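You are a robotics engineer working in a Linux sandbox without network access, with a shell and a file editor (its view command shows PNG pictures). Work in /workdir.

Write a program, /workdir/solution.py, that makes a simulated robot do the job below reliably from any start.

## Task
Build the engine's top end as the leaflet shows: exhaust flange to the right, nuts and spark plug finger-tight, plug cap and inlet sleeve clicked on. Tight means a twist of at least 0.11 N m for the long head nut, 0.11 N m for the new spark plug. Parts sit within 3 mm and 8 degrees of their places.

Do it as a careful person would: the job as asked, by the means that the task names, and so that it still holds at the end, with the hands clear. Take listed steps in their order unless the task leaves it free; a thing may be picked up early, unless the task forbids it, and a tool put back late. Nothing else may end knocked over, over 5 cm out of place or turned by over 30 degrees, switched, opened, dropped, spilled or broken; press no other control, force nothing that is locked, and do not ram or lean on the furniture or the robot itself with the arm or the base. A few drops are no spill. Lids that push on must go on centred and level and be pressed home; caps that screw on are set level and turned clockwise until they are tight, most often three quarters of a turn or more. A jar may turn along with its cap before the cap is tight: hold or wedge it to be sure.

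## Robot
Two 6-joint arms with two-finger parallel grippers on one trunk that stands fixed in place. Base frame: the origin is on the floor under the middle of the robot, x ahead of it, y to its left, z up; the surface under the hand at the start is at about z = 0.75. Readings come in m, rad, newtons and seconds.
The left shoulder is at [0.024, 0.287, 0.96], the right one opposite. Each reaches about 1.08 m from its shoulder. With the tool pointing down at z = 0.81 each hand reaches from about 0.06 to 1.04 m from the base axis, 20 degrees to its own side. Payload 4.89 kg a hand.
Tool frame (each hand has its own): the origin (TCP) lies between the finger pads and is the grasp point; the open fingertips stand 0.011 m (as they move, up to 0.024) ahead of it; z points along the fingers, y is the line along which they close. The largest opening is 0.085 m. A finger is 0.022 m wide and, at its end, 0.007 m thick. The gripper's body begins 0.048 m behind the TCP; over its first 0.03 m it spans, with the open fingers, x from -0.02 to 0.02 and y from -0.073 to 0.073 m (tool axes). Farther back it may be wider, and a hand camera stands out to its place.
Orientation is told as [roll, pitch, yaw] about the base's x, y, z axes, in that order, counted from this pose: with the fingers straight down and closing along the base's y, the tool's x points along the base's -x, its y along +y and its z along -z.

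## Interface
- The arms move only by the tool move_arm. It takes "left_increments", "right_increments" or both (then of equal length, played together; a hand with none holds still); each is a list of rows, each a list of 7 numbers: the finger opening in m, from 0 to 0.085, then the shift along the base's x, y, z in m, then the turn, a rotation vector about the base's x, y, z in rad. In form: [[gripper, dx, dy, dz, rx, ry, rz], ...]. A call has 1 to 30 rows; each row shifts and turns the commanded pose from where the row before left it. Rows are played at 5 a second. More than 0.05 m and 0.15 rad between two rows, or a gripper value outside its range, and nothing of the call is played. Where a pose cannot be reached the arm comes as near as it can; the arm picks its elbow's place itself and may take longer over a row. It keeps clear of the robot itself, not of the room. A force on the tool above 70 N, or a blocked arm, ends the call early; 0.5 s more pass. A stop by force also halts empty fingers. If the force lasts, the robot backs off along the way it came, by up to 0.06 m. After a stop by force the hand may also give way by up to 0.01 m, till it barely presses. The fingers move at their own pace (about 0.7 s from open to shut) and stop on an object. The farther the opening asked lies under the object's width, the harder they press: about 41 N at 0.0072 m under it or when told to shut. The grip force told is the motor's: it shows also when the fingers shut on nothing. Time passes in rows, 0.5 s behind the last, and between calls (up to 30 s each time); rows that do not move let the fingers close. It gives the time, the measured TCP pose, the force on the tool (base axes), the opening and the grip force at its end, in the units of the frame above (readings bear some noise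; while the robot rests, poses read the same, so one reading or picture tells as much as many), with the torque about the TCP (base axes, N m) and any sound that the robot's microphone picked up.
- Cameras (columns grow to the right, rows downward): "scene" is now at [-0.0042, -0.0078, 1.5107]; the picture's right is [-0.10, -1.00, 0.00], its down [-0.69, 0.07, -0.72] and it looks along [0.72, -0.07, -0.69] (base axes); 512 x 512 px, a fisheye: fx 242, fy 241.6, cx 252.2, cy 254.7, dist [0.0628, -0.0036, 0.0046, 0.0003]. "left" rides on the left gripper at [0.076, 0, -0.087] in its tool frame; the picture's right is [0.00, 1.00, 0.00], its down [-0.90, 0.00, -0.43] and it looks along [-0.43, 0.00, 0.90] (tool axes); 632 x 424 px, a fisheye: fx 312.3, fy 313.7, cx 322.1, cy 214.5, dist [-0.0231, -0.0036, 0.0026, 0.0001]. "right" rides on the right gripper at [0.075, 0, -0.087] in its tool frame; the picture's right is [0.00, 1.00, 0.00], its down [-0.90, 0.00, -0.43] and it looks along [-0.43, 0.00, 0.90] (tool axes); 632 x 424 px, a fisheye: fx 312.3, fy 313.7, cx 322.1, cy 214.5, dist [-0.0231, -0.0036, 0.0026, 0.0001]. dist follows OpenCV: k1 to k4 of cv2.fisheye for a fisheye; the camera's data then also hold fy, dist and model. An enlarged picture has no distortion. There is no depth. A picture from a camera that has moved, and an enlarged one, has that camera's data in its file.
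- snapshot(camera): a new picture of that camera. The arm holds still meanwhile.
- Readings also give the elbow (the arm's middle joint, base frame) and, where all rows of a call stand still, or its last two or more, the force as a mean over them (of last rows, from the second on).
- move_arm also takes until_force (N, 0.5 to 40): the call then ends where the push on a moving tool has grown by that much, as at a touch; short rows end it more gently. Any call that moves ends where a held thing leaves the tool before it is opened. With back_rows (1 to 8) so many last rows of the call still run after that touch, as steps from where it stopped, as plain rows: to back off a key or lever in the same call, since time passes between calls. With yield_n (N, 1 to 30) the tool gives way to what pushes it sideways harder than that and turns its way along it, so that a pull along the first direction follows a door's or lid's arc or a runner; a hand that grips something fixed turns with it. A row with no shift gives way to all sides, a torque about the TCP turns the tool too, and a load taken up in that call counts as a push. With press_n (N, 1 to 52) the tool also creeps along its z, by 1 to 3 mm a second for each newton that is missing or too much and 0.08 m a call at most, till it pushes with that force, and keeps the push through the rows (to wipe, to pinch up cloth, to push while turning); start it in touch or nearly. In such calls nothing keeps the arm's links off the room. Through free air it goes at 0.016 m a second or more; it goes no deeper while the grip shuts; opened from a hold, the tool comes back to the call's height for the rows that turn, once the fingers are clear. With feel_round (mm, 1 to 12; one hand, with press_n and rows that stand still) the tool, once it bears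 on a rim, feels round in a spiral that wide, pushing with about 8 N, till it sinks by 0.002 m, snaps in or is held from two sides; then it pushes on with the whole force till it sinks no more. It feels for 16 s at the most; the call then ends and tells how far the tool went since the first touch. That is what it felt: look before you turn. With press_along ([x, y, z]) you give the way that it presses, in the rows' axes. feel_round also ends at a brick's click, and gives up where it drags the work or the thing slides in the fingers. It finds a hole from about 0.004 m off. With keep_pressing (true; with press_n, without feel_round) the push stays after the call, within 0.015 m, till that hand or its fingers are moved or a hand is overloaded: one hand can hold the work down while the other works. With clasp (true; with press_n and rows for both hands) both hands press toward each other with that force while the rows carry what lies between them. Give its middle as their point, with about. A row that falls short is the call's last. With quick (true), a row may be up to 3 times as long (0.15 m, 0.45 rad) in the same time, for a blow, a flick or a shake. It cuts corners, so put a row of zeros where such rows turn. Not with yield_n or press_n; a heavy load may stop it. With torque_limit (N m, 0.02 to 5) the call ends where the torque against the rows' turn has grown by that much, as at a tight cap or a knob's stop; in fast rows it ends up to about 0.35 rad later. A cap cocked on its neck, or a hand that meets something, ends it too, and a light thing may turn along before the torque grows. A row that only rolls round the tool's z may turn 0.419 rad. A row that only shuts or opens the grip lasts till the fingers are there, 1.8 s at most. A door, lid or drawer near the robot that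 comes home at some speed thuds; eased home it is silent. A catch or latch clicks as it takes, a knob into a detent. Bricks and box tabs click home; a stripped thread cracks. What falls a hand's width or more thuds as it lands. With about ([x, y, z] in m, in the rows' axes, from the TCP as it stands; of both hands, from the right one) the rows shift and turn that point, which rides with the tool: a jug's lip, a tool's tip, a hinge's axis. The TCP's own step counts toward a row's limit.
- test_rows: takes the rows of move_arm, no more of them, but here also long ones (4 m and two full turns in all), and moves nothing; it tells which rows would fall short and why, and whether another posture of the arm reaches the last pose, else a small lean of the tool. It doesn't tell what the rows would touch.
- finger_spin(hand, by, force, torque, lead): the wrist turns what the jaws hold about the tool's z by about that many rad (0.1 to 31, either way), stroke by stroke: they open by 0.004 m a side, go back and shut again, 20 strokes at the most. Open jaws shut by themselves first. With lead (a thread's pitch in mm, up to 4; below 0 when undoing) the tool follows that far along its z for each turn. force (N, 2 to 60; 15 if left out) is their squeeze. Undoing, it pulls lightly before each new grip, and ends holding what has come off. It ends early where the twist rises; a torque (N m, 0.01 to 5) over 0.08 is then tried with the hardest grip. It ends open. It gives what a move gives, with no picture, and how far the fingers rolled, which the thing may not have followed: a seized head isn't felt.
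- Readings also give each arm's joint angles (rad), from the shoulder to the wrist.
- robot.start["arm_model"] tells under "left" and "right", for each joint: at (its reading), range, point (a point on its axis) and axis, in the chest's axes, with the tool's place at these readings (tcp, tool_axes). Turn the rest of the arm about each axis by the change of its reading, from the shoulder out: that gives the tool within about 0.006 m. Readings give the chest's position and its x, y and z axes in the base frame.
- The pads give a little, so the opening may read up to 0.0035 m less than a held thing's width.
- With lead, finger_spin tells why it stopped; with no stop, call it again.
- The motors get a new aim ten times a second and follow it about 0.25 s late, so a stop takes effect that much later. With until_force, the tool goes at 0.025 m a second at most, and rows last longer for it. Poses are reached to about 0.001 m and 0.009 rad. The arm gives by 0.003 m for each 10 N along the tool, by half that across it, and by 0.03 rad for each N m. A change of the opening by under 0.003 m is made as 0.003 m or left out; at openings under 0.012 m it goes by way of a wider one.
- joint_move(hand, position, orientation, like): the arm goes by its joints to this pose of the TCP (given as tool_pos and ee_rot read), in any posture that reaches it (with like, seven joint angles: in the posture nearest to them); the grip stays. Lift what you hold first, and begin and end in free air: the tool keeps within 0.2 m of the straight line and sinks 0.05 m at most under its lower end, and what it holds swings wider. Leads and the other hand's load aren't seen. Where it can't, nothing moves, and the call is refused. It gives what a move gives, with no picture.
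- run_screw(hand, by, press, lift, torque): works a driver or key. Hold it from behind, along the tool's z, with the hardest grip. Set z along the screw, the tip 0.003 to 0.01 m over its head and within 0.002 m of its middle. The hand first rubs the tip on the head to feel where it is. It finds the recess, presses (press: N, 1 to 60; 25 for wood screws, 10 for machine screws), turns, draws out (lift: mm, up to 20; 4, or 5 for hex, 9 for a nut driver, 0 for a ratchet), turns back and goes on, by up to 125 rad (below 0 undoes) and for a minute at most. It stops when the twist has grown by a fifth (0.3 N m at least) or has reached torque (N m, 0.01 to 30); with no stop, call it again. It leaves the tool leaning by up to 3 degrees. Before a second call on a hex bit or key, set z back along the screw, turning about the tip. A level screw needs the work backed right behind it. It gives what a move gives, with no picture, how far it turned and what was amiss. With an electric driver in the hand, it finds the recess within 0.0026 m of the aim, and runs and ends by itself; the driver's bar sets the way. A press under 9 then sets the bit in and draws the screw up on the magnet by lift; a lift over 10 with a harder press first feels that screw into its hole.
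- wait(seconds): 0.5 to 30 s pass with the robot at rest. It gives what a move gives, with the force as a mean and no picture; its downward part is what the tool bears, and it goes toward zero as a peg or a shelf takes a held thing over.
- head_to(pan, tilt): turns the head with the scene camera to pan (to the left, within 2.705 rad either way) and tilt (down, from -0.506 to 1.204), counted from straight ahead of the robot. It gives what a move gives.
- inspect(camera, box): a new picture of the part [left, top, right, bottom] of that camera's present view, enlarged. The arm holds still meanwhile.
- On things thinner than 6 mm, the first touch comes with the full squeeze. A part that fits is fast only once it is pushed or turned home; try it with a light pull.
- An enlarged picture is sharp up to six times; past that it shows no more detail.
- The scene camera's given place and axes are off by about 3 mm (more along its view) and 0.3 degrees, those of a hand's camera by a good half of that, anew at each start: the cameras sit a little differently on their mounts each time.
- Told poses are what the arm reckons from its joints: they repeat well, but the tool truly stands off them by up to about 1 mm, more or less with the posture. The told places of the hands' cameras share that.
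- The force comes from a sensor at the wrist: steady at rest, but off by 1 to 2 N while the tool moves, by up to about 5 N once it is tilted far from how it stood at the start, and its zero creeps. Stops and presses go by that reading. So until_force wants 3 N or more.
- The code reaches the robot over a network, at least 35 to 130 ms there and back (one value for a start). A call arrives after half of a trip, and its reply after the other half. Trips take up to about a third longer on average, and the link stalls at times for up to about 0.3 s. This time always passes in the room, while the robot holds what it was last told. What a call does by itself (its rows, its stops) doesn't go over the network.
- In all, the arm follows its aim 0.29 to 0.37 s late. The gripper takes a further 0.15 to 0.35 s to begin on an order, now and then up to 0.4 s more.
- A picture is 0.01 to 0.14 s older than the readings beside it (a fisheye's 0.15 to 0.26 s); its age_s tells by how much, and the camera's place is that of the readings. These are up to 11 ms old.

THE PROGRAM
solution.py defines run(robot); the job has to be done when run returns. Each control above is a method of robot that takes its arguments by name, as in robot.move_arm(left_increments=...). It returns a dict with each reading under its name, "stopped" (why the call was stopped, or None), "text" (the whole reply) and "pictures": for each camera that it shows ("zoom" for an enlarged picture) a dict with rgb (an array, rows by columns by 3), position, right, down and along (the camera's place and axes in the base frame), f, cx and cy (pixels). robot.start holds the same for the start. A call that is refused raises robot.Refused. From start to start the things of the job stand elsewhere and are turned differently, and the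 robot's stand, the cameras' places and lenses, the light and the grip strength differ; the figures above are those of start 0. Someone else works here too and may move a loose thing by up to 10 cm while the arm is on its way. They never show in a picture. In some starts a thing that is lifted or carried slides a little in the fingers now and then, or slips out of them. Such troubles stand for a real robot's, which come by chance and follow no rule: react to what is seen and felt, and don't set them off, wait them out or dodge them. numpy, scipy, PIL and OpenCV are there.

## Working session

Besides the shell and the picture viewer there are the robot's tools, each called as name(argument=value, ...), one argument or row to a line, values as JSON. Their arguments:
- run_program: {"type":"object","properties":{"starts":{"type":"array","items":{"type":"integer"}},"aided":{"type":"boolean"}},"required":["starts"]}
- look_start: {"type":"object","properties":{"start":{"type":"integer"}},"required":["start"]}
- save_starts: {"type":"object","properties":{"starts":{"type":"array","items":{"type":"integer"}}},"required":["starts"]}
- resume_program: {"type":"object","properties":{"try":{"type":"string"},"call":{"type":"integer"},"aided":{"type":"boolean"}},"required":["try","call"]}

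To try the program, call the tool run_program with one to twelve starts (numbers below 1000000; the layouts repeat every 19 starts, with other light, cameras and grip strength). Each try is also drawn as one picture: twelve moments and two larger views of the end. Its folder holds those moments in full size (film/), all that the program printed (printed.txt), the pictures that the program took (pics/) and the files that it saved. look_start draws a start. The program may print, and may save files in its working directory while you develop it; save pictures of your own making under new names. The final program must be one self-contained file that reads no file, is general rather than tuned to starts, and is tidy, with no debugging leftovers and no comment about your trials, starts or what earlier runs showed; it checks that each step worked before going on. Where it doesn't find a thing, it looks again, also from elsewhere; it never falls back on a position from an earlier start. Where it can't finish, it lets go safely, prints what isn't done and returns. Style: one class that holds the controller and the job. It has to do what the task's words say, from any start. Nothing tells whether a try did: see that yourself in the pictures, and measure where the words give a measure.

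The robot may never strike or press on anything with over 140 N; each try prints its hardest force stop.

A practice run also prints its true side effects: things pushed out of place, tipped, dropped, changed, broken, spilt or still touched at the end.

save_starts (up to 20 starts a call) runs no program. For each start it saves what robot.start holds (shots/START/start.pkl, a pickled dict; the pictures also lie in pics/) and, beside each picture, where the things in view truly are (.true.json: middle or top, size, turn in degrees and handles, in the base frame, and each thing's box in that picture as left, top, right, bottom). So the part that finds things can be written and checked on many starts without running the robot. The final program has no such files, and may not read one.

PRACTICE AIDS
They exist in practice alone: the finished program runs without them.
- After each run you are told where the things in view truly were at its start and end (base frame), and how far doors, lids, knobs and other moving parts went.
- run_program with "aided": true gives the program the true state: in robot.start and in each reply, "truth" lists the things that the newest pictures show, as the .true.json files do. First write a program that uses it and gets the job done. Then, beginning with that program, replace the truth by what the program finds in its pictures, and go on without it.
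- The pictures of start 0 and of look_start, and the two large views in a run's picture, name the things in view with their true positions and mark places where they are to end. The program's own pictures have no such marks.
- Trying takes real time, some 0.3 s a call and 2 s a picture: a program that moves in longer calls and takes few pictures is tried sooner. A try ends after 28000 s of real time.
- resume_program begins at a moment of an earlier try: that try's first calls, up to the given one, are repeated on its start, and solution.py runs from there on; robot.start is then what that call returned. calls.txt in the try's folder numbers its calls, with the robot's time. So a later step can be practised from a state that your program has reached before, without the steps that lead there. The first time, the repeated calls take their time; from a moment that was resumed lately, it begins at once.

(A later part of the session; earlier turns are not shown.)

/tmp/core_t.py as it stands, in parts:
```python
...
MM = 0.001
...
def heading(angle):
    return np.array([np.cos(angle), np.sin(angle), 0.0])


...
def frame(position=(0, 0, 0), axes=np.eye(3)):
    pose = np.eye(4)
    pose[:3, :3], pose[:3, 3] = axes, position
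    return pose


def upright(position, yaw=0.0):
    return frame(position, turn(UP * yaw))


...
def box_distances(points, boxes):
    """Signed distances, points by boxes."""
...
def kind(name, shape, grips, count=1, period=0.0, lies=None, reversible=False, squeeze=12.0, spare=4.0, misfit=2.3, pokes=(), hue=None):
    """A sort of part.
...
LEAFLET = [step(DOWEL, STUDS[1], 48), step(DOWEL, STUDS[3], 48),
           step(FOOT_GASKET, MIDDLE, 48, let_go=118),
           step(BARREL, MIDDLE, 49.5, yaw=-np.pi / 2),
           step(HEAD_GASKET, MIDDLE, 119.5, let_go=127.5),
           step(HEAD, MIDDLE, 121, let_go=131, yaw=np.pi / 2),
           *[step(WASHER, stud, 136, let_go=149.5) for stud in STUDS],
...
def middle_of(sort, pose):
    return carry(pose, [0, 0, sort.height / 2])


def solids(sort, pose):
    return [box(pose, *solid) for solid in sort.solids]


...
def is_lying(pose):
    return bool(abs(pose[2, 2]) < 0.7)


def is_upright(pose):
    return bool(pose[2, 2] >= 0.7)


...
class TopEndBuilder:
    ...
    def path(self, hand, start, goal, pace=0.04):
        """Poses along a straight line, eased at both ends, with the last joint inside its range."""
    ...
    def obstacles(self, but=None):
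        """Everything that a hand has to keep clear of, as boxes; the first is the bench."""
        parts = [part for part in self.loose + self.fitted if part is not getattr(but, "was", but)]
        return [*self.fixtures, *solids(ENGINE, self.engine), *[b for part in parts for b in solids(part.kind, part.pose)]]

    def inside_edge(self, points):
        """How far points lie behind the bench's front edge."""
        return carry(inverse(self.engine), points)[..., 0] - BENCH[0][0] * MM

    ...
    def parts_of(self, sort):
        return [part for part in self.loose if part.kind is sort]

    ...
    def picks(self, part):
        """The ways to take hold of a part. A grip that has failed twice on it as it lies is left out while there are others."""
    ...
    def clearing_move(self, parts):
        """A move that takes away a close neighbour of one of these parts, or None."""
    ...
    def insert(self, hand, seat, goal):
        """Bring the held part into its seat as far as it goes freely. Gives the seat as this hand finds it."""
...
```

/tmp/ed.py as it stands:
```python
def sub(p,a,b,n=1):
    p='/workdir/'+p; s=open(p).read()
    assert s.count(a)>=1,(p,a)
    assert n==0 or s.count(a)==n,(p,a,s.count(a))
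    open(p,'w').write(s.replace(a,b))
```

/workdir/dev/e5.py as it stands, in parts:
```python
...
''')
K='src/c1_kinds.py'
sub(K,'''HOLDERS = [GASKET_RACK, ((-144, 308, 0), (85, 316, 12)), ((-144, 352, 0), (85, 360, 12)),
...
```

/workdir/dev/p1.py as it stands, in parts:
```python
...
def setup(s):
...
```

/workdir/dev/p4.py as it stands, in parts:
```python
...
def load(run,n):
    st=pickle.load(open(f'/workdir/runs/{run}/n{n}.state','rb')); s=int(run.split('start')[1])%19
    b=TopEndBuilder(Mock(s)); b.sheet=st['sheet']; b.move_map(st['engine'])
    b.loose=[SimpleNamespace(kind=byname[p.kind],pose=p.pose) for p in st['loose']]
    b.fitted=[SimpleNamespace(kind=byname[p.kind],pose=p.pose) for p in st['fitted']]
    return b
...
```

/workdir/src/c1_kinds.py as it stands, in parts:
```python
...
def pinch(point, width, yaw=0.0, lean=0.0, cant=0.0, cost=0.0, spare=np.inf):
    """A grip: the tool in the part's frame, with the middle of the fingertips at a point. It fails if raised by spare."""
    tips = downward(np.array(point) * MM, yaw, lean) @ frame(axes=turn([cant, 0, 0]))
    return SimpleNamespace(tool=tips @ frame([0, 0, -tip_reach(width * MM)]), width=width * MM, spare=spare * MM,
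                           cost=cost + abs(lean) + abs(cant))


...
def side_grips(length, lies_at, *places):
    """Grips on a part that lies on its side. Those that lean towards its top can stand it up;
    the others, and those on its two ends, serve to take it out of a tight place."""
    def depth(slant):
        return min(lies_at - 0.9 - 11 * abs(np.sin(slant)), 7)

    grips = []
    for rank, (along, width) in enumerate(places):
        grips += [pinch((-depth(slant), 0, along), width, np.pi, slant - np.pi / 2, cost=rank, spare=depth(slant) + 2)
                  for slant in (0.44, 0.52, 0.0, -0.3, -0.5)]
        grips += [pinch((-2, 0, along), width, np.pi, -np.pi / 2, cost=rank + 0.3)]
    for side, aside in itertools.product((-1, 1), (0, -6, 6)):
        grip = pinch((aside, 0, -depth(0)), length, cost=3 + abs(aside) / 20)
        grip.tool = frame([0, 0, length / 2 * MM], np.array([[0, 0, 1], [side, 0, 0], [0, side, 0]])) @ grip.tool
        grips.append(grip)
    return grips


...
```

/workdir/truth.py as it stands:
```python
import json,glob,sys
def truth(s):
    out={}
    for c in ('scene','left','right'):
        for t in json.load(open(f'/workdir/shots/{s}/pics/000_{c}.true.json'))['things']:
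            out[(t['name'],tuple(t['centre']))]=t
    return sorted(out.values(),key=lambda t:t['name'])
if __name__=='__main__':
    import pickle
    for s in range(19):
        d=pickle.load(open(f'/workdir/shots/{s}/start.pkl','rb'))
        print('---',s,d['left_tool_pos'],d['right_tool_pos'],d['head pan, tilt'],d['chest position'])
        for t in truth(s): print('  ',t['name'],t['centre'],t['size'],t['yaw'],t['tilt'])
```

```bash
cd /workdir; cat dev/p4.py dev/p9.py dev/p10.py dev/full.py dev/xbase.py dev/harness.py dev/t.py dev/rep.sh dev/ed.py
```

```text
# planner check from a saved state: p4.py RUN N
from p1 import *
def load(run,n):
    st=pickle.load(open(f'/workdir/runs/{run}/n{n}.state','rb')); s=int(run.split('start')[1])%19
    b=TopEndBuilder(Mock(s)); b.sheet=st['sheet']; b.move_map(st['engine'])
    b.loose=[SimpleNamespace(kind=byname[p.kind],pose=p.pose) for p in st['loose']]
    b.fitted=[SimpleNamespace(kind=byname[p.kind],pose=p.pose) for p in st['fitted']]
    return b
if __name__=='__main__':
    b=load(sys.argv[1],int(sys.argv[2])); seat=LEAFLET[int(sys.argv[2])]
    for part in b.parts_of(seat.kind):
        print(np.round((part.pose[:3,3]-b.engine[:3,3])*1000),part.pose[:3,2])
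        sort=part.kind
        for g in (sort.grips if is_upright(part.pose) else sort.side_grips):
            t=part.pose@g.tool; h=b.headroom(t,g.width); t=shifted(t,h*UP)
            print(round(g.width*1000),round(g.cost,2),round(h*1000,1),why(b,'right',t,g.width+.0045,b.obstacles(but=part)[1:]),round(b.room('right',t,b.obstacles()[:1],g.width)*1000,1))
        print(len(b.picks(part))); t0=time.time(); m=b.next_move([part],seat); print(m and desc(b,m),time.time()-t0)
from p4 import *
b=load('047_start75',13); seat=LEAFLET[13]
for f in (214,218,222):
    F=pickle.load(open(glob.glob(f'/workdir/runs/047_start75/{f}_*.fit')[0],'rb'))
    part=b.parts_of(NUT)[0]; part.pose=F['end']; b.loose=[p for p in b.loose if p.kind is not NUT]+[part]
    print(np.round((middle_of(NUT,part.pose)-b.engine[:3,3])*1000,1),part.pose[:3,2], np.degrees(yaw_of(b.engine)))
    if f==214:
      for pose in likenesses(NUT,part.pose):
        for g in NUT.side_grips:
            t=pose@g.tool; h=b.headroom(t,g.width); t=shifted(t,h*UP)
            print(round(g.width*1000),round(g.cost,2),round(h*1000,1),round(g.spare*1000,1),why(b,'right',t,g.width+.0045,b.obstacles(but=part)[1:]),round(b.room('right',shifted(t,.03*UP),b.obstacles(but=part),g.width+.0045)*1000,1))
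    print(len(b.picks(part))); m=b.next_move([part],seat); print(m and desc(b,m))
from p4 import *
b=load('047_start77',4); seat=LEAFLET[4]
F=pickle.load(open(glob.glob(f'/workdir/runs/047_start77/101_*.fit')[0],'rb'))
part=b.parts_of(HEAD_GASKET)[0]; part.pose=F['end']
print(b.engine[:3,3],np.round((part.pose[:3,3]-b.engine[:3,3])*1000,1),np.degrees(yaw_of(part.pose)),'sheet',np.round(b.sheet[:3,3]*1000))
for hand in HANDS:
  for pose in likenesses(HEAD_GASKET,part.pose):
    for g in HEAD_GASKET.grips[-4:]:
        t=pose@g.tool; h=b.headroom(t,g.width); t=shifted(t,h*UP)
        print(hand[0],round(g.cost,2),round(h*1000,1),np.round(t[:3,2],1),why(b,hand,t,g.width+.0045,b.obstacles(but=part)[1:]),round(b.room(hand,t,b.obstacles(but=part)[:1],g.width+.0045)*1000,1))
print([(p.hand,round(p.cost,1),round(p.grip.width*1000)) for p in b.picks(part) if p.grip.width<.017])
def run(robot):
    X(robot).build()
sys.path.insert(0,'/workdir')
import traceback
_fit_part=fit_part
LOG=SimpleNamespace(n=0,tag='')
def fit_part(sort,pose,views,spread,axes=np.eye(3),screens=()):
    p,q=_fit_part(sort,pose,views,spread,axes,screens); v=views[-1]; LOG.n+=1
    name=f"{LOG.n:03d}_{sort.name.split()[-1]}_{sys._getframe(1).f_code.co_name}"
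    if sys._getframe(1).f_code.co_name!='fit_in_seat' or q>.25: print(f"    fit {name} q {q:.2f} d {np.round(axes.T@(middle_of(sort,p)-middle_of(sort,pose))*1000,1)} t {np.round(np.degrees(axes.T@turn_between(pose[:3,:3],p[:3,:3])),1)}")
    if sys._getframe(1).f_code.co_name=='fit_in_seat' and q<.25: return p,q
    if not hasattr(v,'name'): v.name=name; dumpview(v,name)
    pickle.dump(dict(view=v.name,views=[getattr(w,'name',None) for w in views],kind=sort.name,start=pose,end=p,spread=spread,axes=axes,screens=list(screens),q=q),open(name+'.fit','wb'))
    return p,q
class Spy:
    def __init__(s,robot): s._r=robot; s.start=robot.start; s.Refused=robot.Refused; s.n=0
    def __getattr__(s,name):
        f=getattr(s._r,name)
        def g(**k):
            s.n+=1; r=f(**k)
            if name=='finger_spin': s.owner.reading=r; s.owner.say(k['hand'],'spin')
            return r
        return g
BY={k.name:k for k in KINDS}
class X(TopEndBuilder):
    def __init__(s,robot,state=None):
        robot=Spy(robot); robot.owner=s
        if not state: return super().__init__(robot)
        st=pickle.load(open(state,'rb')); robot.n=st.pop('calls'); s.__dict__.update(st); s.robot=robot; s.reading=robot.start; s.mishaps=[]
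        for p in s.loose+s.fitted+[a.held for a in s.arms.values() if a.held]: p.kind=BY[p.kind]
        for p in s.loose: p.pattern=None if p.pattern is None else PART_LOOKS[p.pattern]
    def save(s,name):
        st={k:v for k,v in s.__dict__.items() if k not in('robot','reading','mishaps')}; st['calls']=s.robot.n
        cp=lambda p:SimpleNamespace(**{**vars(p),'kind':p.kind.name})
        st['loose']=[cp(p) for p in s.loose]; st['fitted']=[cp(p) for p in s.fitted]
        for p in st['loose']: p.views=[]; p.pattern=None if p.pattern is None else [q is p.pattern for q in PART_LOOKS].index(True)
        st['arms']={h:SimpleNamespace(**{**vars(a),'held':a.held and cp(a.held)}) for h,a in s.arms.items()}
        pickle.dump(st,open(name+'.state','wb')); print('STATE',name,'call',s.robot.n,'clock',s.reading['clock'])
    def mm(s,p): return np.round((np.asarray(p)-s.engine[:3,3])*1000,1)
    def say(s,hand,what):
        r=s.reading; t=s.tool(hand); a=s.arms[hand]
        txt=' | '.join(l.split(';')[0] for l in r.get('text','').split('\n') if not l.startswith(('left','right','clock','chest','head'))).replace('the force on the tool changed by as much as was asked','FORCE')
        part=f" part {s.mm((t@a.held.grip)[:3,3])}" if a.held else ''
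        print(f"{r['clock']:6.1f} #{s.robot.n} {hand[0]} {what}: tcp {s.mm(t[:3,3])}{part} F {np.round(s.force(hand),1)} gap {s.gap(hand)*1000:.1f}/{r[hand+'_finger_force']} {txt}")
    def play(s,hand,poses,**o):
        r=super().play(hand,poses,**o)
        if o or r or 'sound' in s.reading['text']: s.say(hand,' '.join(f'{k}={v}' for k,v in o.items() if k!='press_along'))
        return r
    def set_jaws(s,hand,o): super().set_jaws(hand,o); s.say(hand,f'jaws {o*1000:.1f}')
    def settle(s,hand,g): super().settle(hand,g); s.say(hand,f'settled {np.round((s.tool(hand)-g)[:3,3]*1000,1)}')
    def shot(s,hand,point,radius,name):
        v=s.look(hand,np.array(point),radius); LOG.n+=1; dumpview(v,f'{LOG.n:03d}_{name}'); return v
    def travel(s,hand,goal,*a):
        try: super().travel(hand,goal,*a)
        except Setback as e:
            if 'no clear' in str(e): print('TRAVEL FAIL',why(s,hand,s.arms[hand].aim),'->',why(s,hand,goal))
            raise
    def take_stock(s,view,centre,reach,sought=(),lenience=1.0):
        old=list(s.loose); super().take_stock(view,centre,reach,sought,lenience); LOG.n+=1
        dumpview(view,f'{LOG.n:03d}_stock',aim=centre,engine=s.engine,sheet=s.sheet)
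        mid=lambda p:middle_of(p.kind,p.pose)
        d=lambda p:f"{p.kind.name.split()[-1]}{'L'*is_lying(p.pose)}{s.mm(mid(p))[:2].round().astype(int).tolist()}{p.score:.1f}"
        new=lambda A,B:[d(p) for p in A if not any(q.kind is p.kind and np.linalg.norm(mid(p)-mid(q))<.006 for q in B)]
        print(f"    stock {LOG.n:03d} at {s.mm(centre)[:2].round()} +",*new(s.loose,old),'-',*new(old,s.loose))
    def pick(s,m):
        print(f"  pick {m.part.kind.name} {m.hand} at {s.mm(middle_of(m.part.kind,m.start))} lean {np.degrees(angle_between((m.start@m.grip.tool)[:3,2],-UP)):.0f} w {m.grip.width*1000:.0f}/{m.opening*1000:.0f} cost {m.cost:.1f} ->",'seat' if m.fits else (s.mm(m.goal[:3,3]),'L'*is_lying(m.goal)))
        super().pick(m)
    def find_in_seat(s,hand,seat):
        f=super().find_in_seat(hand,seat)
        print('  SEAT',seat.kind.name,None if f is None else (np.round((f-seat.pose)[:3,3]*1000,1),round(np.degrees(angle_between(f[:3,2],UP)),1))); return f
    def install(s,seat):
        s.save(f'n{len(s.fitted)}'); print('=====',len(s.fitted),seat.kind.name); super().install(seat)
    def calibrate(s,hand):
        q=super().calibrate(hand); print('cal',hand,round(q,2),s.arms[hand].engine[:3,3]); return q


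# ======================================================================= DEV
import pickle, time, sys, os
np.set_printoptions(precision=4,suppress=True,linewidth=170)
exec(open('/workdir/dev/show.py').read())
def why(b,hand,pose,opening=None,boxes=None):
    a=b.arms[hand]; B=boxes or b.obstacles(); L=b.arm_balls(hand,pose)
    if L is None: return f'unreachable spare {b.spare_reach(hand,pose):.3f} roll {b.roll(hand,pose):.2f}'
    hb=hand_balls(a.opening if opening is None else opening); n=len(hb)
    if a.held: hb=np.vstack([hb,load_balls(a.held)])
    balls=np.vstack([L,np.column_stack([carry(pose,hb[:,:3]),hb[:,3]])]); D=box_distances(balls[:,:3],B)-balls[:,3:]; i,j=np.unravel_index(D.argmin(),D.shape)
    return f'room {D.min()*1000:.1f} ball {"arm%d"%i if i<len(L) else ("hand" if i-len(L)<n else "load",np.round(hb[i-len(L)]*1000))} box {j} at {np.round((B[j][0]-b.engine[:3,3])*1000)} half {np.round(B[j][2]*1000)}'
import sys,pickle,glob,json,os,time
sys.path.insert(0,'/workdir/dev'); sys.path.insert(0,'/workdir')
from mont import mont
exec(compile(''.join(open(f).read() for f in sorted(glob.glob('/workdir/src/*.py'))),'/tmp/core_t.py','exec'))
open('/tmp/core_t.py','w').write(''.join(open(f).read() for f in sorted(glob.glob('/workdir/src/*.py'))))
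np.set_printoptions(precision=4,suppress=True,linewidth=170)
exec(open('/workdir/dev/show.py').read())
#!/bin/bash
# rep.sh RUNPREFIX : short report of dev runs
for d in /workdir/runs/$1*; do echo "#### $d"; grep -n "Trying\|While\|Stopped\|Not done\|is built\|Traceback\|Error\|TRAVEL\|SEAT.*None" $d/printed.txt | cut -c1-220; grep -c "  pick" $d/printed.txt; done
def sub(p,a,b,n=1):
    p='/workdir/'+p; s=open(p).read()
    assert s.count(a)>=1,(p,a)
    assert n==0 or s.count(a)==n,(p,a,s.count(a))
    open(p,'w').write(s.replace(a,b))
```

```bash
cd /workdir; cat src/c2_find.py; cat dev/p1.py dev/x_flat.py; nproc
```

```text
# ---------------------------------------------------------------- finding things on the bench
# A tone is a colour relative to the bench's blue: warmth, greenness and lightness, each with its
# tolerance. That holds under any light and for any camera. Wood half counts as bench, and glare as glossy.

TONE_AXES = np.array([[1, -0.5, 1 / 3], [0, 1, 1 / 3], [-1, -0.5, 1 / 3]], np.float32)
TONES = {"bench": ((0.02, 0, 0), (0.12, 0.05, 0.9)), "steel": ((0.35, 0, 0.15), (0.17, 0.05, 0.7)),
         "white": ((0.33, 0, 0.5), (0.2, 0.05, 0.35)), "dark": ((0.35, 0, -0.6), (0.14, 0.05, 0.4)),
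         "brass": ((0.72, 0.17, 0), (0.3, 0.08, 0.9)), "orange": ((1.2, 0.19, 0), (0.5, 0.13, 0.8)),
         "copper": ((1.15, 0.01, 0), (0.4, 0.07, 0.8)), "red": ((1.25, -0.38, -0.3), (0.45, 0.15, 0.8)),
         "green": ((0.27, 0.27, 0), (0.15, 0.09, 0.6)), "pale": ((0.3, -0.01, 0.2), (0.22, 0.08, 0.7)),
         "glossy": ((1.1, 0.02, 0), (0.45, 0.07, 0.8)), "wood": ((0.88, 0.09, 0), (0.25, 0.07, 0.7))}


def plan_of(view, centre, half, step):
    """A picture as a map of the bench round a point, with a layer for each tone and edge direction."""
    points = plan_grid(frame(centre), half, step)
    colours = sample(view, project(view, points))
    logs = np.log(colours + 0.04)
    tones = logs @ TONE_AXES
    cool = abs(tones[..., 0] - np.nanpercentile(tones[..., 0], 15)) < 0.1
    tones -= np.median(tones[cool], axis=0)
    layers = [np.exp(-0.5 * (((tones - mean) / spread) ** 2).sum(-1)) for mean, spread in TONES.values()]
    layers[0] = np.maximum(layers[0], 0.5 * layers[-1])
    layers[-2] = np.maximum(layers[-2], 0.8 * (colours[..., 0] > 0.96))
    across, along = (cv2.Sobel(logs, cv2.CV_32F, *order, scale=0.25) for order in ((0, 1), (1, 0)))
    for angle in np.arange(8) * np.pi / 8:
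        square_on, sideways = (np.linalg.norm(across * np.cos(a) + along * np.sin(a), axis=-1) for a in (angle + np.pi / 2, angle))
        layers.append(cv2.dilate(np.nan_to_num(np.tanh(np.maximum(square_on - sideways, 0) / 0.3)), np.ones((2, 2))))
    layers = np.nan_to_num(np.array(layers, np.float32))
    layers[:, [0, -1]] = layers[:, :, [0, -1]] = 0
    return SimpleNamespace(layers=layers, origin=points[0, 0], step=step, eye=view.pose[:3, 3], centre=centre, half=half)


def blank_out(plan, boxes):
    """Wipe from a plan what the boxes hide."""
    points = plan_grid(frame(plan.centre), plan.half, 2 * MM)
    clear = ~hidden(points.reshape(-1, 3), plan.eye, boxes).reshape(points.shape[:2])
    plan.layers *= cv2.resize(clear.astype(np.float32), plan.layers.shape[1:])


def template(sort, pose, yaws, **spots):
    """How a thing looks from above in a pose over the origin: its edges, and spots (mm) of each tone."""
    view = SimpleNamespace(pose=frame([0, 0, 2]), fingers=[])
    edges = placed(pose, seen_edges(sort, pose, view))
    edges = edges[abs(edges[:, 5]) < 0.5]
    return SimpleNamespace(kind=sort, pose=pose, yaws=np.array(yaws), edges=edges[::1 + len(edges) // 90],
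                           spots=[(list(TONES).index(tone), carry(pose, at[:, :3] * MM)) for tone, at in spots.items()])


def layer_values(plan, layers, points, places, yaw):
    """A plan's values under a template's points, for each place of the template."""
    enlarged = (plan.eye[2] - plan.origin[2]) / (plan.eye[2] - plan.origin[2] - points[:, 2:])
    at = places[:, None, :2] + (points @ turn(UP * yaw).T)[:, :2] - plan.eye[:2]
    cells = np.clip(np.rint((plan.eye[:2] + at * enlarged - plan.origin[:2]) / plan.step), 0, plan.layers.shape[1] - 1).astype(int)
    return plan.layers[layers, cells[..., 0], cells[..., 1]]


def tone_match(plan, pattern, places, yaw):
    shares = [layer_values(plan, layer, points, places, yaw).mean(1) for layer, points in pattern.spots]
    return np.prod(shares, axis=0) ** (1 / len(shares))


def edge_match(plan, pattern, places, yaw):
    directions = np.rint((np.arctan2(pattern.edges[:, 4], pattern.edges[:, 3]) + yaw) * 8 / np.pi).astype(int) % 8
    return layer_values(plan, len(TONES) + directions, pattern.edges[:, :3], places, yaw).mean(1)


def matches(plan, pattern, reach, count):
    """The best poses of a template within reach of the plan's centre, with their scores."""
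    def scores(places, yaws):
        return np.array([tone_match(plan, pattern, places, yaw) * edge_match(plan, pattern, places, yaw) for yaw in yaws])

    places = plan_grid(frame(plan.centre), reach, plan.step * (1 if len(pattern.yaws) == 1 else 2)).reshape(-1, 3)
    layer, points = pattern.spots[0]
    hue = np.max([layer_values(plan, layer, points[::2], places, yaw).mean(1) for yaw in pattern.yaws[::9]], axis=0)
    best = np.argsort(-hue)[:30000 // len(pattern.yaws[::3])]
    places = places[best[hue[best] > 0.15]]
    rough, found = scores(places, pattern.yaws[::3]).max(0), []
    while len(found) < count and rough.max(initial=0) > 0.08:
        seed = places[rough.argmax()]
        rough[np.linalg.norm(places - seed, axis=1) < 0.8 * pattern.kind.radius] = 0
        near = plan_grid(frame(seed), 3 * plan.step, plan.step).reshape(-1, 3)
        fine = scores(near, pattern.yaws)
        yaw, place = np.unravel_index(fine.argmax(), fine.shape)
        found.append((float(fine.max()), upright(near[place], pattern.yaws[yaw]) @ pattern.pose))
    return sorted(found, key=lambda match: -match[0])


def degrees(start, stop, step):
    return np.radians(np.arange(start, stop, step))


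def stripes(x, ys, low, high, count=4):
    """Spots along z on the upper side of a part that lies down."""
    return np.vstack([line([x, side * y, low], [x, side * y, high], count=count) for y in ys for side in (-1, 1)])


def standing(sort, rest=0, holder=None, usual=True, fair=0.36, **spots):
    """The template of an upright part, on the bench or at a height in its holder. A match counts from the score fair."""
    yaws = degrees(0, np.degrees(sort.period) - 1, 2.5) if sort.period else [0.0]
    return SimpleNamespace(**vars(template(sort, frame(rest * MM * UP), yaws, **spots)), holder=holder, usual=usual, fair=fair)


def laid(sort, usual=True, fair=0.36, **spots):
    """The template of a part on its side, with the bench all round it."""
    out, length = sort.high[0] / MM + 3.5, sort.height / MM
    rim = np.vstack([stripes(0, [out], 0, length), *[line([0, -3, z], [0, 3, z], count=3) for z in (-4.5, length + 4.5)]])
    pattern = template(sort, lying([-sort.height / 2, 0, sort.lies_at], 0), degrees(0, 180 if sort.reversible else 360, 4), **spots, bench=rim)
    return SimpleNamespace(**vars(pattern), holder=None, usual=usual, fair=fair)


def propped(tilt, side):
    """The template of a washer that leans on one side of its rail."""
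    pose = frame(WASHER.high[0] * np.sin(tilt) * UP, turn([-side * tilt, 0, 0]))
    middle = np.mean(WASHER_RAIL, axis=0)[1] + 14 * side
    beside = (WASHER_RAIL[0][0], middle - 3, 0), (WASHER_RAIL[1][0], middle + 3, 3)
    return SimpleNamespace(**vars(template(WASHER, pose, [0.0], steel=ring(7, 2.4, count=12))), holder=beside, usual=False, fair=0.4)


def sheet_shape():
    found = line([0, 212, 0], [0, -212, 0], count=40), line([0, -212, 0], [120, -212, 0]), line([120, 212, 0], [0, 212, 0])
    return dict(edges=lambda eye: np.vstack(found), inside=lambda points: points[:, 2] < -9, solids=[((0, -212, -8), (304, 212, 2), 0)])


SHEET = kind("leaflet", sheet_shape(), [])
SHEET_LOOK = template(SHEET, frame(axes=turn([0, -np.radians(61), 0])), degrees(-21, 22, 1.5),
                      white=np.vstack([line([x, -200, 0], [x, 200, 0], count=20) for x in (12, 70)]),
                      bench=np.vstack([line([-12, -230, 0], [-12, 230, 0]), *[line([0, y, 0], [30, y, 0], count=4) for y in (-230, 230)]]))
ENGINE_LOOK = template(ENGINE, frame(), degrees(-12, 13, 2),
                       orange=np.vstack([line([-95, side * 30, 4], [-95, side * 88, 4], count=6) for side in (-1, 1)]
                                        + [line([-20, side * 80, 4], [20, side * 80, 4], count=4) for side in (-1, 1)]),
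                       pale=ring(15, 110, count=6))
WEBS = np.vstack([ring(37, 1.5, count=3, arc=(a - 0.5, a + 0.5)) for a in degrees(0, 360, 90)])
PART_LOOKS = [
    standing(FOOT_GASKET, 12, GASKET_RACK, green=WEBS),
    standing(HEAD_GASKET, 12, GASKET_RACK, fair=0.56, glossy=WEBS),
    standing(BARREL, fair=0.45, white=WEBS + [0, 0, 68.5, 0, 0, 0, 0], copper=line([64, -8, 49], [64, 8, 49], count=4)),
    standing(HEAD, steel=ring(42, 15, count=16), bench=ring(72, 12, count=16)),
    standing(FOOT_GASKET, usual=False, green=WEBS),
    standing(HEAD_GASKET, usual=False, glossy=WEBS, bench=ring(20, count=8)),
    standing(WASHER, 12, WASHER_RAIL, white=ring(7, 2.4, count=12), wood=ring(1.5, count=4)),
    standing(PLUG, 6, PLUG_BLOCK, white=ring(4.5, 59, count=12), steel=ring(8.5, 27, count=12)),
    laid(CAP, red=np.vstack([stripes(7, [3, 7.5], 1, 34), stripes(4, [3], 37, 45, 2)])),
    standing(CAP, fair=0.4, red=np.vstack([ring(3, 46, count=4), ring(8, 35, count=12)]), bench=ring(15, 35, count=12)),
    laid(PLUG, white=stripes(5, [2], 29, 57), dark=stripes(6, [2, 4], 2, 11, 2)),
    standing(PLUG, usual=False, white=ring(4.5, 59, count=12), steel=ring(8.5, 27, count=12), bench=ring(17, 22, count=12)),
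    standing(SLEEVE, dark=ring(15.5, 32, count=16), bench=ring(24, 25, count=16)),
    laid(SLEEVE, usual=False, dark=stripes(13, [3, 8, 13], 11, 20)),
    laid(NUT, brass=stripes(4, [2, 5.5], 1, 23)),
    standing(NUT, fair=0.28, brass=np.vstack([ring(5.6, 24, count=12), ring(2, 24, count=4)]), bench=ring(12, 20, count=12)),
    standing(WASHER, usual=False, fair=0.4, steel=ring(7, 2.4, count=12), bench=np.vstack([ring(2, count=6), ring(13, count=8)])),
    *[propped(tilt, side) for tilt in (0.25, 0.65) for side in (-1, 1)],
    standing(DOWEL, fair=0.52, steel=ring(5, 16, count=12), bench=ring(8.5, 14, count=12)),
    laid(DOWEL, usual=False, fair=0.45, steel=stripes(5, [1, 4], 1, 15))]


def hue_share(sort, pose, engine, view):
    """How much of a gasket on the engine has its colour, judged against the top of the piston."""
    def tones(points):
        return (np.log(sample(view, project(view, points[None])) + 0.04) @ TONE_AXES)[0, :, sort.hue[0]]

    webs = carry(pose, WEBS[:, :3] * MM)
    webs = webs[in_picture(view, webs) & ~hidden(webs, view.pose[:3, 3], [*view.fingers, *solids(ENGINE, engine)[7:]])]
    steel = np.median(tones(carry(engine, ring(8, 110, count=8)[:, :3] * MM)))
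    return float(np.mean(tones(webs) - steel > sort.hue[1])) if len(webs) else 0.0


def sighting(sort, pose, eye, pattern=None, score=1.1):
    """A loose part as last seen; a score over 1 is a fair match."""
    return SimpleNamespace(kind=sort, pose=pose, eye=eye, pattern=pattern, score=score, views=[])


def distinct(parts):
    """Sighted parts without those that are a larger or clearer one seen again or mistaken."""
    kept = []
    for part in sorted(parts, key=lambda part: -min(part.score, 1.6 + 0.05 * part.score) * part.kind.radius ** 0.3):
        middle = middle_of(part.kind, part.pose)
        core = carry(part.pose, [[0, 0, share * part.kind.height] for share in (0.25, 0.5, 0.75)])
        if is_large(part.kind):
            core = middle + ring(0.025, count=8)[:, :3]
        for other in kept:
            boxes = solids(other.kind, other.pose)
            same = other.kind is part.kind and np.linalg.norm((middle_of(other.kind, other.pose) - middle)[:2]) < part.kind.high[0]
            if same or box_distances(core, boxes).min() < 2 * MM or hidden(middle[None], part.eye, boxes)[0]:
                break
        else:
            kept.append(part)
    return kept
from t import *
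from mock import Mock
from truth import truth
exec(open('/workdir/dev/harness.py').read())
byname={k.name:k for k in KINDS}
def setup(s):
    b=TopEndBuilder(Mock(s)); T=truth(s)
    if os.path.exists(f'/tmp/loose{s}.pkl'):
        L=pickle.load(open(f'/tmp/loose{s}.pkl','rb')); b.sheet=L[-1][1]; b.move_map(L[-2][1]); b.loose=[SimpleNamespace(kind=byname[n],pose=p) for n,p in L[:-2]]; return b
    g=[t for t in T if t['name']=='green foot gasket'][0]['centre']
    E=upright([round((g[0]-.805)/.05)*.05+0.7745,round((g[1]-.265)/.05)*.05-0.0693,.75])
    v=make_view(b.reading['pictures']['scene']); b.sheet=shifted(matches(plan_of(v,carry(E,[.22,0,0]),.6,.004),SHEET_LOOK,.22,4)[0][1],-E[:3,3]); b.move_map(E)
    b.loose=[SimpleNamespace(kind=byname[t['name']],pose=truth_pose(t,byname[t['name']])) for t in T]
    return b
def desc(b,m):
    t=m.start@m.grip.tool; u=m.goal@m.grip.tool
    f=lambda t:f"{np.degrees(angle_between(t[:3,2],-UP)):.0f}d r{b.roll(m.hand,t):.1f} s{b.spare_reach(m.hand,t)*1000:.0f}"
    return f"{m.hand[0]} c{m.cost:.1f} w{m.grip.width*1000:.0f}/{m.opening*1000:.0f} [{f(t)}]>[{f(u)}] {np.round((m.goal[:2,3]-b.engine[:2,3])*1000)}{' LYING' if is_lying(m.goal) else ''}"
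if __name__=='__main__':
  quiet=sys.argv[1]=='q'
  for s in map(int,sys.argv[1+quiet:]):
    b=setup(s); T0=time.time()
    print('== start',s,b.engine[:2,3])
    for seat in LEAFLET:
        for k in range(4):
            ps=b.parts_of(seat.kind)
            if not ps: break
            t0=time.time(); m=b.next_move(ps,seat)
            if not m: print(f' {seat.kind.name:20s} NO PLAN !!!!',[np.round((p.pose[:3,3]-b.engine[:3,3])*1000) for p in ps]); break
            odd=is_lying(m.goal) or m.opening-m.grip.width<.008 or m.cost>2.6-1*m.fits or time.time()-t0>8 or m.goal[2,2]<.9999 or (not m.fits and not is_lying(m.start))
            if odd or not quiet: print(f' {"" if m.fits else "  stage "}{seat.kind.name.split()[-1]:8s}',desc(b,m),f'{time.time()-t0:.1f}s')
            if m.fits: b.loose=[q for q in b.loose if q is not m.part]; break
            m.part.pose=m.goal
        b.fitted.append(SimpleNamespace(kind=seat.kind,pose=b.engine@seat.pose))
    print('   t',round(time.time()-T0))
def lay_flat(b,sort):
    seat=seat_for(sort); part=b.next_move(b.parts_of(sort),seat).part
    b.mishaps=[]
    for spot in b.free_spots(part):
        if not b.fitting_move(SimpleNamespace(kind=sort,pose=upright(spot,.3),was=part),seat): continue
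        ms=b.moves([p for p in b.picks(part) if angle_between(p.grip.tool[:3,2],-UP)<.01],[upright(spot+3*MM*UP*(1+(sort is not WASHER)),y) for y in degrees(17,360,30)],.03)
        ms=ms or b.moves(b.picks(part),[upright(spot+7*MM*UP,y) for y in degrees(17,360,30)],.03)
        if ms:
            m=ms[0]; m.part=b.revisit(m.hand,part) ; b.pick(m); b.set_down(m.hand,upright(spot,yaw_of(m.goal)),blind=True)
            return b.loose[-1]
class Y(X):
    only=None
    def parts_of(s,sort):
        ps=super().parts_of(sort)
        flat=[p for p in ps if sort is WASHER and p.pose[2,3]<s.engine[2,3]+.002]
        return flat or ps
def run(robot):
    b=Y(robot); b.prepare()
    for i in (2,3,4,5,6,7):
        seat=LEAFLET[i]
        try:
            if seat.kind.height<5*MM:
                print('LAY',seat.kind.name); lay_flat(b,seat.kind)
            b.install(seat)
        except (Setback,Unfinished) as e:
            print('Stopped',e); break
    b.stand_down()
2
```

```bash
cd /workdir; cp -r src /tmp/src_047; python3 - <<'E'
import sys; sys.path.insert(0,'/workdir/dev')
from ed import sub
sub('src/c1_kinds.py','''    for side, aside in itertools.product((-1, 1), (0, -6, 6)):
        grip = pinch((aside, 0, -depth(0)), length, cost=3 + abs(aside) / 20)
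''','''    for side, (aside, slant) in itertools.product((-1, 1), [(0, 0), (-6, 0), (6, 0), (0, -0.3), (0, 0.3), (0, -0.5), (0, 0.5)]):
        grip = pinch((aside, 0, -depth(slant)), length, lean=slant, cost=3 + abs(aside) / 20, spare=depth(slant) + 2)
''')
E
cd dev; python3 p9.py
```

```text
[  40.9 -104.4    6.4] [ 1.    -0.009  0.   ] 0.035937467983670014
15 1.13 3.1 2.9 unreachable spare 0.011 roll 3.02 -1000.0
15 1.05 3.1 2.1 unreachable spare -0.011 roll 3.03 -1000.0
15 1.57 3.1 7.6 unreachable spare 0.131 roll 2.99 -1000.0
15 1.87 3.1 4.3 unreachable spare 0.205 roll 2.98 -1000.0
15 2.07 3.1 2.3 unreachable spare 0.244 roll 2.98 -1000.0
15 1.87 0 inf unreachable spare 0.131 roll 2.99 -1000.0
24 3.0 3.1 7.6 room -24.7 ball ('hand', array([ 82.,   0., -97.,  21.])) box 42 at [  0.   0. 127.] half [52. 52.  6.] -14.0
24 3.3 0 7.6 room -21.7 ball ('hand', array([ 82.,   0., -97.,  21.])) box 42 at [  0.   0. 127.] half [52. 52.  6.] -15.1
24 3.3 3.1 7.6 room -24.7 ball ('hand', array([ 82.,   0., -97.,  21.])) box 42 at [  0.   0. 127.] half [52. 52.  6.] -17.3
24 3.3 0 4.3 room -6.3 ball ('hand', array([ 82.,   0., -97.,  21.])) box 42 at [  0.   0. 127.] half [52. 52.  6.] 12.7
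24 3.3 3.1 4.3 room -31.1 ball ('hand', array([ 82.,   0., -97.,  21.])) box 38 at [ 0.  0. 82.] half [52. 52. 32.] -27.2
24 3.5 0 2.3 room 6.6 ball ('hand', array([  8., -18.,  20.,   4.])) box 10 at [-15.  -0.   2.] half [93. 96.  2.] 26.1
24 3.5 3.1 2.3 room -37.9 ball ('hand', array([   0.,    0., -118.,   39.])) box 42 at [  0.   0. 127.] half [52. 52.  6.] -29.6
24 3.0 3.1 7.6 room -6.8 ball ('hand', array([-42.,   0., -92.,  17.])) box 42 at [  0.   0. 127.] half [52. 52.  6.] 3.0
24 3.3 3.1 7.6 room -12.7 ball ('hand', array([-42.,   0., -92.,  17.])) box 42 at [  0.   0. 127.] half [52. 52.  6.] 0.7
24 3.3 0 7.6 room -0.9 ball ('hand', array([ -42.,    0., -108.,   17.])) box 42 at [  0.   0. 127.] half [52. 52.  6.] 4.4
24 3.3 3.1 4.3 room -26.1 ball ('hand', array([-42.,   0., -92.,  17.])) box 38 at [ 0.  0. 82.] half [52. 52. 32.] -16.4
24 3.3 0 4.3 room 3.2 ball ('hand', array([-8., 18., 20.,  4.])) box 10 at [-15.  -0.   2.] half [93. 96.  2.] 22.7
24 3.5 3.1 2.3 room -37.9 ball ('hand', array([   0.,    0., -118.,   39.])) box 42 at [  0.   0. 127.] half [52. 52.  6.] -26.9
24 3.5 0 2.3 room 6.6 ball ('hand', array([-8., 18., 20.,  4.])) box 10 at [-15.  -0.   2.] half [93. 96.  2.] 26.1
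15 1.13 3.1 2.9 room -23.0 ball ('hand', array([  5.,  64., -71.,  11.])) box 38 at [ 0.  0. 82.] half [52. 52. 32.] -17.1
15 1.05 3.1 2.1 room -23.0 ball ('hand', array([  5.,  64., -71.,  11.])) box 38 at [ 0.  0. 82.] half [52. 52. 32.] -15.6
15 1.57 3.1 7.6 room -22.7 ball ('hand', array([  5.,  64., -71.,  11.])) box 38 at [ 0.  0. 82.] half [52. 52. 32.] -14.2
15 1.87 3.1 4.3 room -4.7 ball ('hand', array([-5., 17., 12.,  7.])) box 12 at [45.  0.  8.] half [12. 86.  8.] 2.2
15 2.07 3.1 2.3 unreachable spare -0.006 roll -0.12 -1000.0
15 1.87 0 inf room -22.7 ball ('hand', array([  5.,  64., -71.,  11.])) box 38 at [ 0.  0. 82.] half [52. 52. 32.] -13.6
24 3.0 3.1 7.6 room -6.8 ball ('hand', array([-42.,   0., -92.,  17.])) box 42 at [  0.   0. 127.] half [52. 52.  6.] 3.0
24 3.3 3.1 7.6 room -12.7 ball ('hand', array([-42.,   0., -92.,  17.])) box 42 at [  0.   0. 127.] half [52. 52.  6.] 0.7
24 3.3 0 7.6 room -0.9 ball ('hand', array([ -42.,    0., -108.,   17.])) box 42 at [  0.   0. 127.] half [52. 52.  6.] 4.4
24 3.3 3.1 4.3 room -26.1 ball ('hand', array([-42.,   0., -92.,  17.])) box 38 at [ 0.  0. 82.] half [52. 52. 32.] -16.4
24 3.3 0 4.3 room 3.2 ball ('hand', array([-8., 18., 20.,  4.])) box 10 at [-15.  -0.   2.] half [93. 96.  2.] 22.7
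24 3.5 3.1 2.3 room -37.9 ball ('hand', array([   0.,    0., -118.,   39.])) box 42 at [  0.   0. 127.] half [52. 52.  6.] -26.9
24 3.5 0 2.3 room 6.6 ball ('hand', array([-8., 18., 20.,  4.])) box 10 at [-15.  -0.   2.] half [93. 96.  2.] 26.1
24 3.0 3.1 7.6 room -24.7 ball ('hand', array([ 82.,   0., -97.,  21.])) box 42 at [  0.   0. 127.] half [52. 52.  6.] -14.0
24 3.3 0 7.6 room -21.7 ball ('hand', array([ 82.,   0., -97.,  21.])) box 42 at [  0.   0. 127.] half [52. 52.  6.] -15.1
24 3.3 3.1 7.6 room -24.7 ball ('hand', array([ 82.,   0., -97.,  21.])) box 42 at [  0.   0. 127.] half [52. 52.  6.] -17.3
24 3.3 0 4.3 room -6.3 ball ('hand', array([ 82.,   0., -97.,  21.])) box 42 at [  0.   0. 127.] half [52. 52.  6.] 12.7
24 3.3 3.1 4.3 room -31.1 ball ('hand', array([ 82.,   0., -97.,  21.])) box 38 at [ 0.  0. 82.] half [52. 52. 32.] -27.2
24 3.5 0 2.3 room 6.6 ball ('hand', array([  8., -18.,  20.,   4.])) box 10 at [-15.  -0.   2.] half [93. 96.  2.] 26.1
24 3.5 3.1 2.3 room -37.9 ball ('hand', array([   0.,    0., -118.,   39.])) box 42 at [  0.   0. 127.] half [52. 52.  6.] -29.6
6
r c3.6 w24/33 [17d r1.5 s154]>[17d r-0.1 s174] [  90. -172.] LYING
[  39.  -104.3    6.4] [-1.      0.0031  0.    ] 0.035937467983670014
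6
r c3.6 w24/33 [17d r1.5 s155]>[17d r-0.1 s174] [  90. -172.] LYING
[  39.3 -104.     6.4] [-1.     0.007  0.   ] 0.035937467983670014
6
r c3.6 w24/33 [17d r1.5 s155]>[17d r-0.1 s174] [  90. -148.] LYING
```

```bash
cd /workdir/dev; cat > p11.py <<'E'
# coverage: shift a part by up to 10 cm, see whether it can be picked when its turn comes
from p1 import *
rng=np.random.default_rng(int(sys.argv[1])); names=sys.argv[3:]
def corners(sort,pose):
    return np.vstack([m+(np.array(list(itertools.product((-1,0,1),repeat=3)))*h*[.85,.85,1])@a.T for m,a,h,_ in solids(sort,pose)])
stat={}
t0=time.time()
while time.time()-t0<float(sys.argv[2]):
    s=int(rng.integers(19)); b=setup(s)
    i=int(rng.choice([i for i,seat in enumerate(LEAFLET) if not names or seat.kind.name.split()[-1] in names])); seat=LEAFLET[i]; sort=seat.kind
    if sort.height<5*MM or not b.parts_of(sort): continue
    last=max(k for k,q in enumerate(LEAFLET) if q.kind is sort); seat=LEAFLET[last]
    part=b.parts_of(sort)[rng.integers(len(b.parts_of(sort)))]
    if part.pose[2,3]>.755 and is_upright(part.pose): continue
    a=rng.uniform(0,6.28); r=rng.uniform(.03,.1); mid=middle_of(sort,part.pose)
    pose=frame(mid+r*heading(a))@upright((0,0,0),rng.uniform(-3.14,3.14))@frame(-mid)@part.pose
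    P=corners(sort,pose)
    if box_distances(P,b.obstacles(but=part)[1:]).min()<2*MM or b.inside_edge(P).min()<.01: continue
    part.pose=pose
    b.fitted=[SimpleNamespace(kind=q.kind,pose=b.engine@q.pose) for q in LEAFLET[:last]]
    later=[q.kind for q in LEAFLET[last+1:]]
    b.loose=[p for p in b.loose if p is part or p.kind in later]
    ok=bool(b.picks(part)) or bool(b.clearing_move([part]))
    st=stat.setdefault(sort.name,[0,0]); st[0]+=1; st[1]+=not ok
    if not ok: print(s,sort.name,'L'*is_lying(pose),np.round((middle_of(sort,pose)-b.engine[:3,3])*1000),np.round(pose[:3,2],2),flush=True)
print(stat)
E
(python3 p11.py 1 200 > /tmp/a.txt 2>&1 & python3 p11.py 2 200 > /tmp/b.txt 2>&1; wait); cat /tmp/a.txt /tmp/b.txt
```

```text
Traceback (most recent call last):
  File "/workdir/dev/p11.py", line 9, in <module>
    s=int(rng.integers(19)); b=setup(s)
                               ~~~~~^^^
  File "/workdir/dev/p1.py", line 9, in setup
    L=pickle.load(open(f'/tmp/loose{s}.pkl','rb')); b.sheet=L[-1][1]; b.move_map(L[-2][1]); b.loose=[SimpleNamespace(kind=byname[n],pose=p) for n,p in L[:-2]]; return b
                                                                      ~~~~~~~~~~^^^^^^^^^^
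  File "/tmp/core_t.py", line 1286, in move_map
    self.fixtures = [box(engine, *corners) for corners in [BENCH, *HOLDERS, *WALLS]] + solids(SHEET, shifted(self.sheet, engine[:3, 3]))
                     ~~~^^^^^^^^^^^^^^^^^^
  File "/tmp/core_t.py", line 294, in box
    return carry(pose, (low + high) / 2), pose[:3, :3], (high - low) / 2, corner * MM
           ~~~~~^^^^^^^^^^^^^^^^^^^^^^^^
  File "/tmp/core_t.py", line 108, in carry
    return np.asarray(points, float) @ pose[:3, :3].T + pose[:3, 3]
                                       ~~~~^^^^^^^^
TypeError: 'NoneType' object is not subscriptable
Traceback (most recent call last):
  File "/workdir/dev/p11.py", line 9, in <module>
    s=int(rng.integers(19)); b=setup(s)
                               ~~~~~^^^
  File "/workdir/dev/p1.py", line 9, in setup
    L=pickle.load(open(f'/tmp/loose{s}.pkl','rb')); b.sheet=L[-1][1]; b.move_map(L[-2][1]); b.loose=[SimpleNamespace(kind=byname[n],pose=p) for n,p in L[:-2]]; return b
                                                                      ~~~~~~~~~~^^^^^^^^^^
  File "/tmp/core_t.py", line 1286, in move_map
    self.fixtures = [box(engine, *corners) for corners in [BENCH, *HOLDERS, *WALLS]] + solids(SHEET, shifted(self.sheet, engine[:3, 3]))
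                     ~~~^^^^^^^^^^^^^^^^^^
  File "/tmp/core_t.py", line 294, in box
    return carry(pose, (low + high) / 2), pose[:3, :3], (high - low) / 2, corner * MM
           ~~~~~^^^^^^^^^^^^^^^^^^^^^^^^
  File "/tmp/core_t.py", line 108, in carry
    return np.asarray(points, float) @ pose[:3, :3].T + pose[:3, 3]
                                       ~~~~^^^^^^^^
TypeError: 'NoneType' object is not subscriptable
```

```bash
cd /workdir/dev; ls -la /tmp/loose*; python3 - <<'E'
import pickle,glob
for f in sorted(glob.glob('/tmp/loose*.pkl')):
    L=pickle.load(open(f,'rb')); print(f,len(L),L[-2][0],L[-2][1] is None,L[-1][0])
E
ls /workdir/runs | tail -50 | tr '\n' ' '
```

```text
-rw-r--r-- 1 agent agent 3432 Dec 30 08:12 /tmp/loose1.pkl
-rw-r--r-- 1 agent agent 3268 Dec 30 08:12 /tmp/loose10.pkl
-rw-r--r-- 1 agent agent 3596 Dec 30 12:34 /tmp/loose11.pkl
-rw-r--r-- 1 agent agent 3432 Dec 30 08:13 /tmp/loose12.pkl
-rw-r--r-- 1 agent agent 3432 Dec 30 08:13 /tmp/loose13.pkl
-rw-r--r-- 1 agent agent 3432 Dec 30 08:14 /tmp/loose14.pkl
-rw-r--r-- 1 agent agent 3596 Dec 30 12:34 /tmp/loose3.pkl
-rw-r--r-- 1 agent agent   39 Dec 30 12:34 /tmp/loose5.pkl
-rw-r--r-- 1 agent agent 3432 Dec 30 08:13 /tmp/loose6.pkl
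-rw-r--r-- 1 agent agent 3432 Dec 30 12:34 /tmp/loose7.pkl
-rw-r--r-- 1 agent agent 3432 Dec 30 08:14 /tmp/loose9.pkl
/tmp/loose1.pkl 19 engine False sheet
/tmp/loose10.pkl 18 engine False sheet
/tmp/loose11.pkl 20 engine False sheet
/tmp/loose12.pkl 19 engine False sheet
/tmp/loose13.pkl 19 engine False sheet
/tmp/loose14.pkl 19 engine False sheet
/tmp/loose3.pkl 20 engine False sheet
/tmp/loose5.pkl 2 engine True sheet
/tmp/loose6.pkl 19 engine False sheet
/tmp/loose7.pkl 19 engine False sheet
/tmp/loose9.pkl 19 engine False sheet
037_start39 037_start42 038_start25 038_start39 038_start42 039_start49 039_start50 039_start51 039_start52 039_start53 039_start54 039_start55 039_start56 039_start57 039_start58 039_start59 039_start60 044_start10 044_start1014 044_start1030 044_start1036 044_start1068 044_start53 045_start10 045_start1014 045_start53 046_start53 046_start61 046_start62 046_start63 046_start64 046_start65 046_start66 046_start67 046_start68 046_start69 046_start70 046_start71 047_start72 047_start73 047_start74 047_start75 047_start76 047_start77 047_start78 047_start79 047_start80 047_start81 047_start82 047_start83 
```

```bash
cd /workdir/dev; rm /tmp/loose5.pkl; python3 - <<'E'
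s=open('p11.py').read()
s=s.replace("from p1 import *","from p4 import *\nRUNS={int(os.path.dirname(f).split('start')[1])%19:os.path.basename(os.path.dirname(f)) for f in sorted(glob.glob('/workdir/runs/04[67]*/n0.state'))}")
s=s.replace("b=setup(s)","b=load(RUNS[s],0)")
open('p11.py','w').write(s)
E
(python3 p11.py 1 200 > /tmp/a.txt 2>&1 & python3 p11.py 2 200 > /tmp/b.txt 2>&1; wait); cat /tmp/a.txt /tmp/b.txt
```

```text
16 long head nut L [ 93. -15.   6.] [-0.45 -0.89  0.  ]
18 red plug cap L [ 227. -246.   10.] [-0.92  0.4   0.  ]
13 hollow dowel  [ 219. -175.    8.] [0. 0. 1.]
14 long head nut  [ 207. -216.   12.] [0. 0. 1.]
14 long head nut L [111. -32.   6.] [0.92 0.39 0.  ]
16 long head nut L [98. 14.  6.] [ 0.99 -0.17  0.  ]
14 long head nut  [ 157. -142.   12.] [0. 0. 1.]
13 long head nut  [ 120. -152.   12.] [0. 0. 1.]
14 long head nut L [ 215. -183.    6.] [-0.99 -0.1   0.  ]
12 long head nut L [ 139. -183.    6.] [-0.19  0.98  0.  ]
9 long head nut L [110. -25.   6.] [-0.99  0.17  0.  ]
9 long head nut  [ 162. -141.   12.] [0. 0. 1.]
9 long head nut  [116. -32.  12.] [0. 0. 1.]
9 long head nut  [103. -44.  12.] [0. 0. 1.]
14 long head nut  [ 168. -136.   12.] [0. 0. 1.]
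14 long head nut  [166. -88.  12.] [0. 0. 1.]
5 long head nut L [204. -56.   6.] [-0.22  0.98  0.  ]
18 hollow dowel  [201. -54.   8.] [0. 0. 1.]
12 red plug cap L [ 151. -199.   10.] [-0.74 -0.68  0.  ]
{'inlet sleeve': [167, 0], 'hollow dowel': [333, 2], 'long head nut': [521, 15], 'new spark plug': [109, 0], 'red plug cap': [136, 2], 'cylinder barrel': [48, 0], 'cylinder head': [60, 0]}
5 long head nut L [199. -60.   6.] [-0.43  0.9   0.  ]
7 hollow dowel  [ 218. -128.    8.] [0. 0. 1.]
11 cylinder head  [157. 242.  15.] [0. 0. 1.]
18 hollow dowel  [ 200. -127.    8.] [0. 0. 1.]
14 long head nut L [110. -46.   6.] [ 0.99 -0.11  0.  ]
14 long head nut  [ 205. -153.   12.] [0. 0. 1.]
9 long head nut  [ 189. -146.   12.] [0. 0. 1.]
18 hollow dowel  [ 212. -113.    8.] [0. 0. 1.]
12 long head nut L [ 161. -122.    6.] [-0.37 -0.93  0.  ]
7 hollow dowel  [217. -77.   8.] [0. 0. 1.]
6 long head nut L [163. -30.   6.] [0.97 0.24 0.  ]
17 long head nut L [ 239. -221.    6.] [-0.75 -0.66  0.  ]
9 long head nut  [ 159. -117.   12.] [0. 0. 1.]
7 hollow dowel  [ 218. -119.    8.] [0. 0. 1.]
13 hollow dowel  [ 204. -203.    8.] [0. 0. 1.]
9 long head nut  [ 150. -129.   12.] [0. 0. 1.]
14 long head nut  [ 194. -192.   12.] [0. 0. 1.]
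16 long head nut L [169. -70.   6.] [1.   0.02 0.  ]
13 hollow dowel  [ 208. -206.    8.] [0. 0. 1.]
14 long head nut L [ 233. -149.    6.] [-1.   -0.06  0.  ]
{'cylinder head': [80, 1], 'long head nut': [485, 12], 'hollow dowel': [316, 7], 'inlet sleeve': [176, 0], 'cylinder barrel': [42, 0], 'red plug cap': [139, 0], 'new spark plug': [113, 0]}
```

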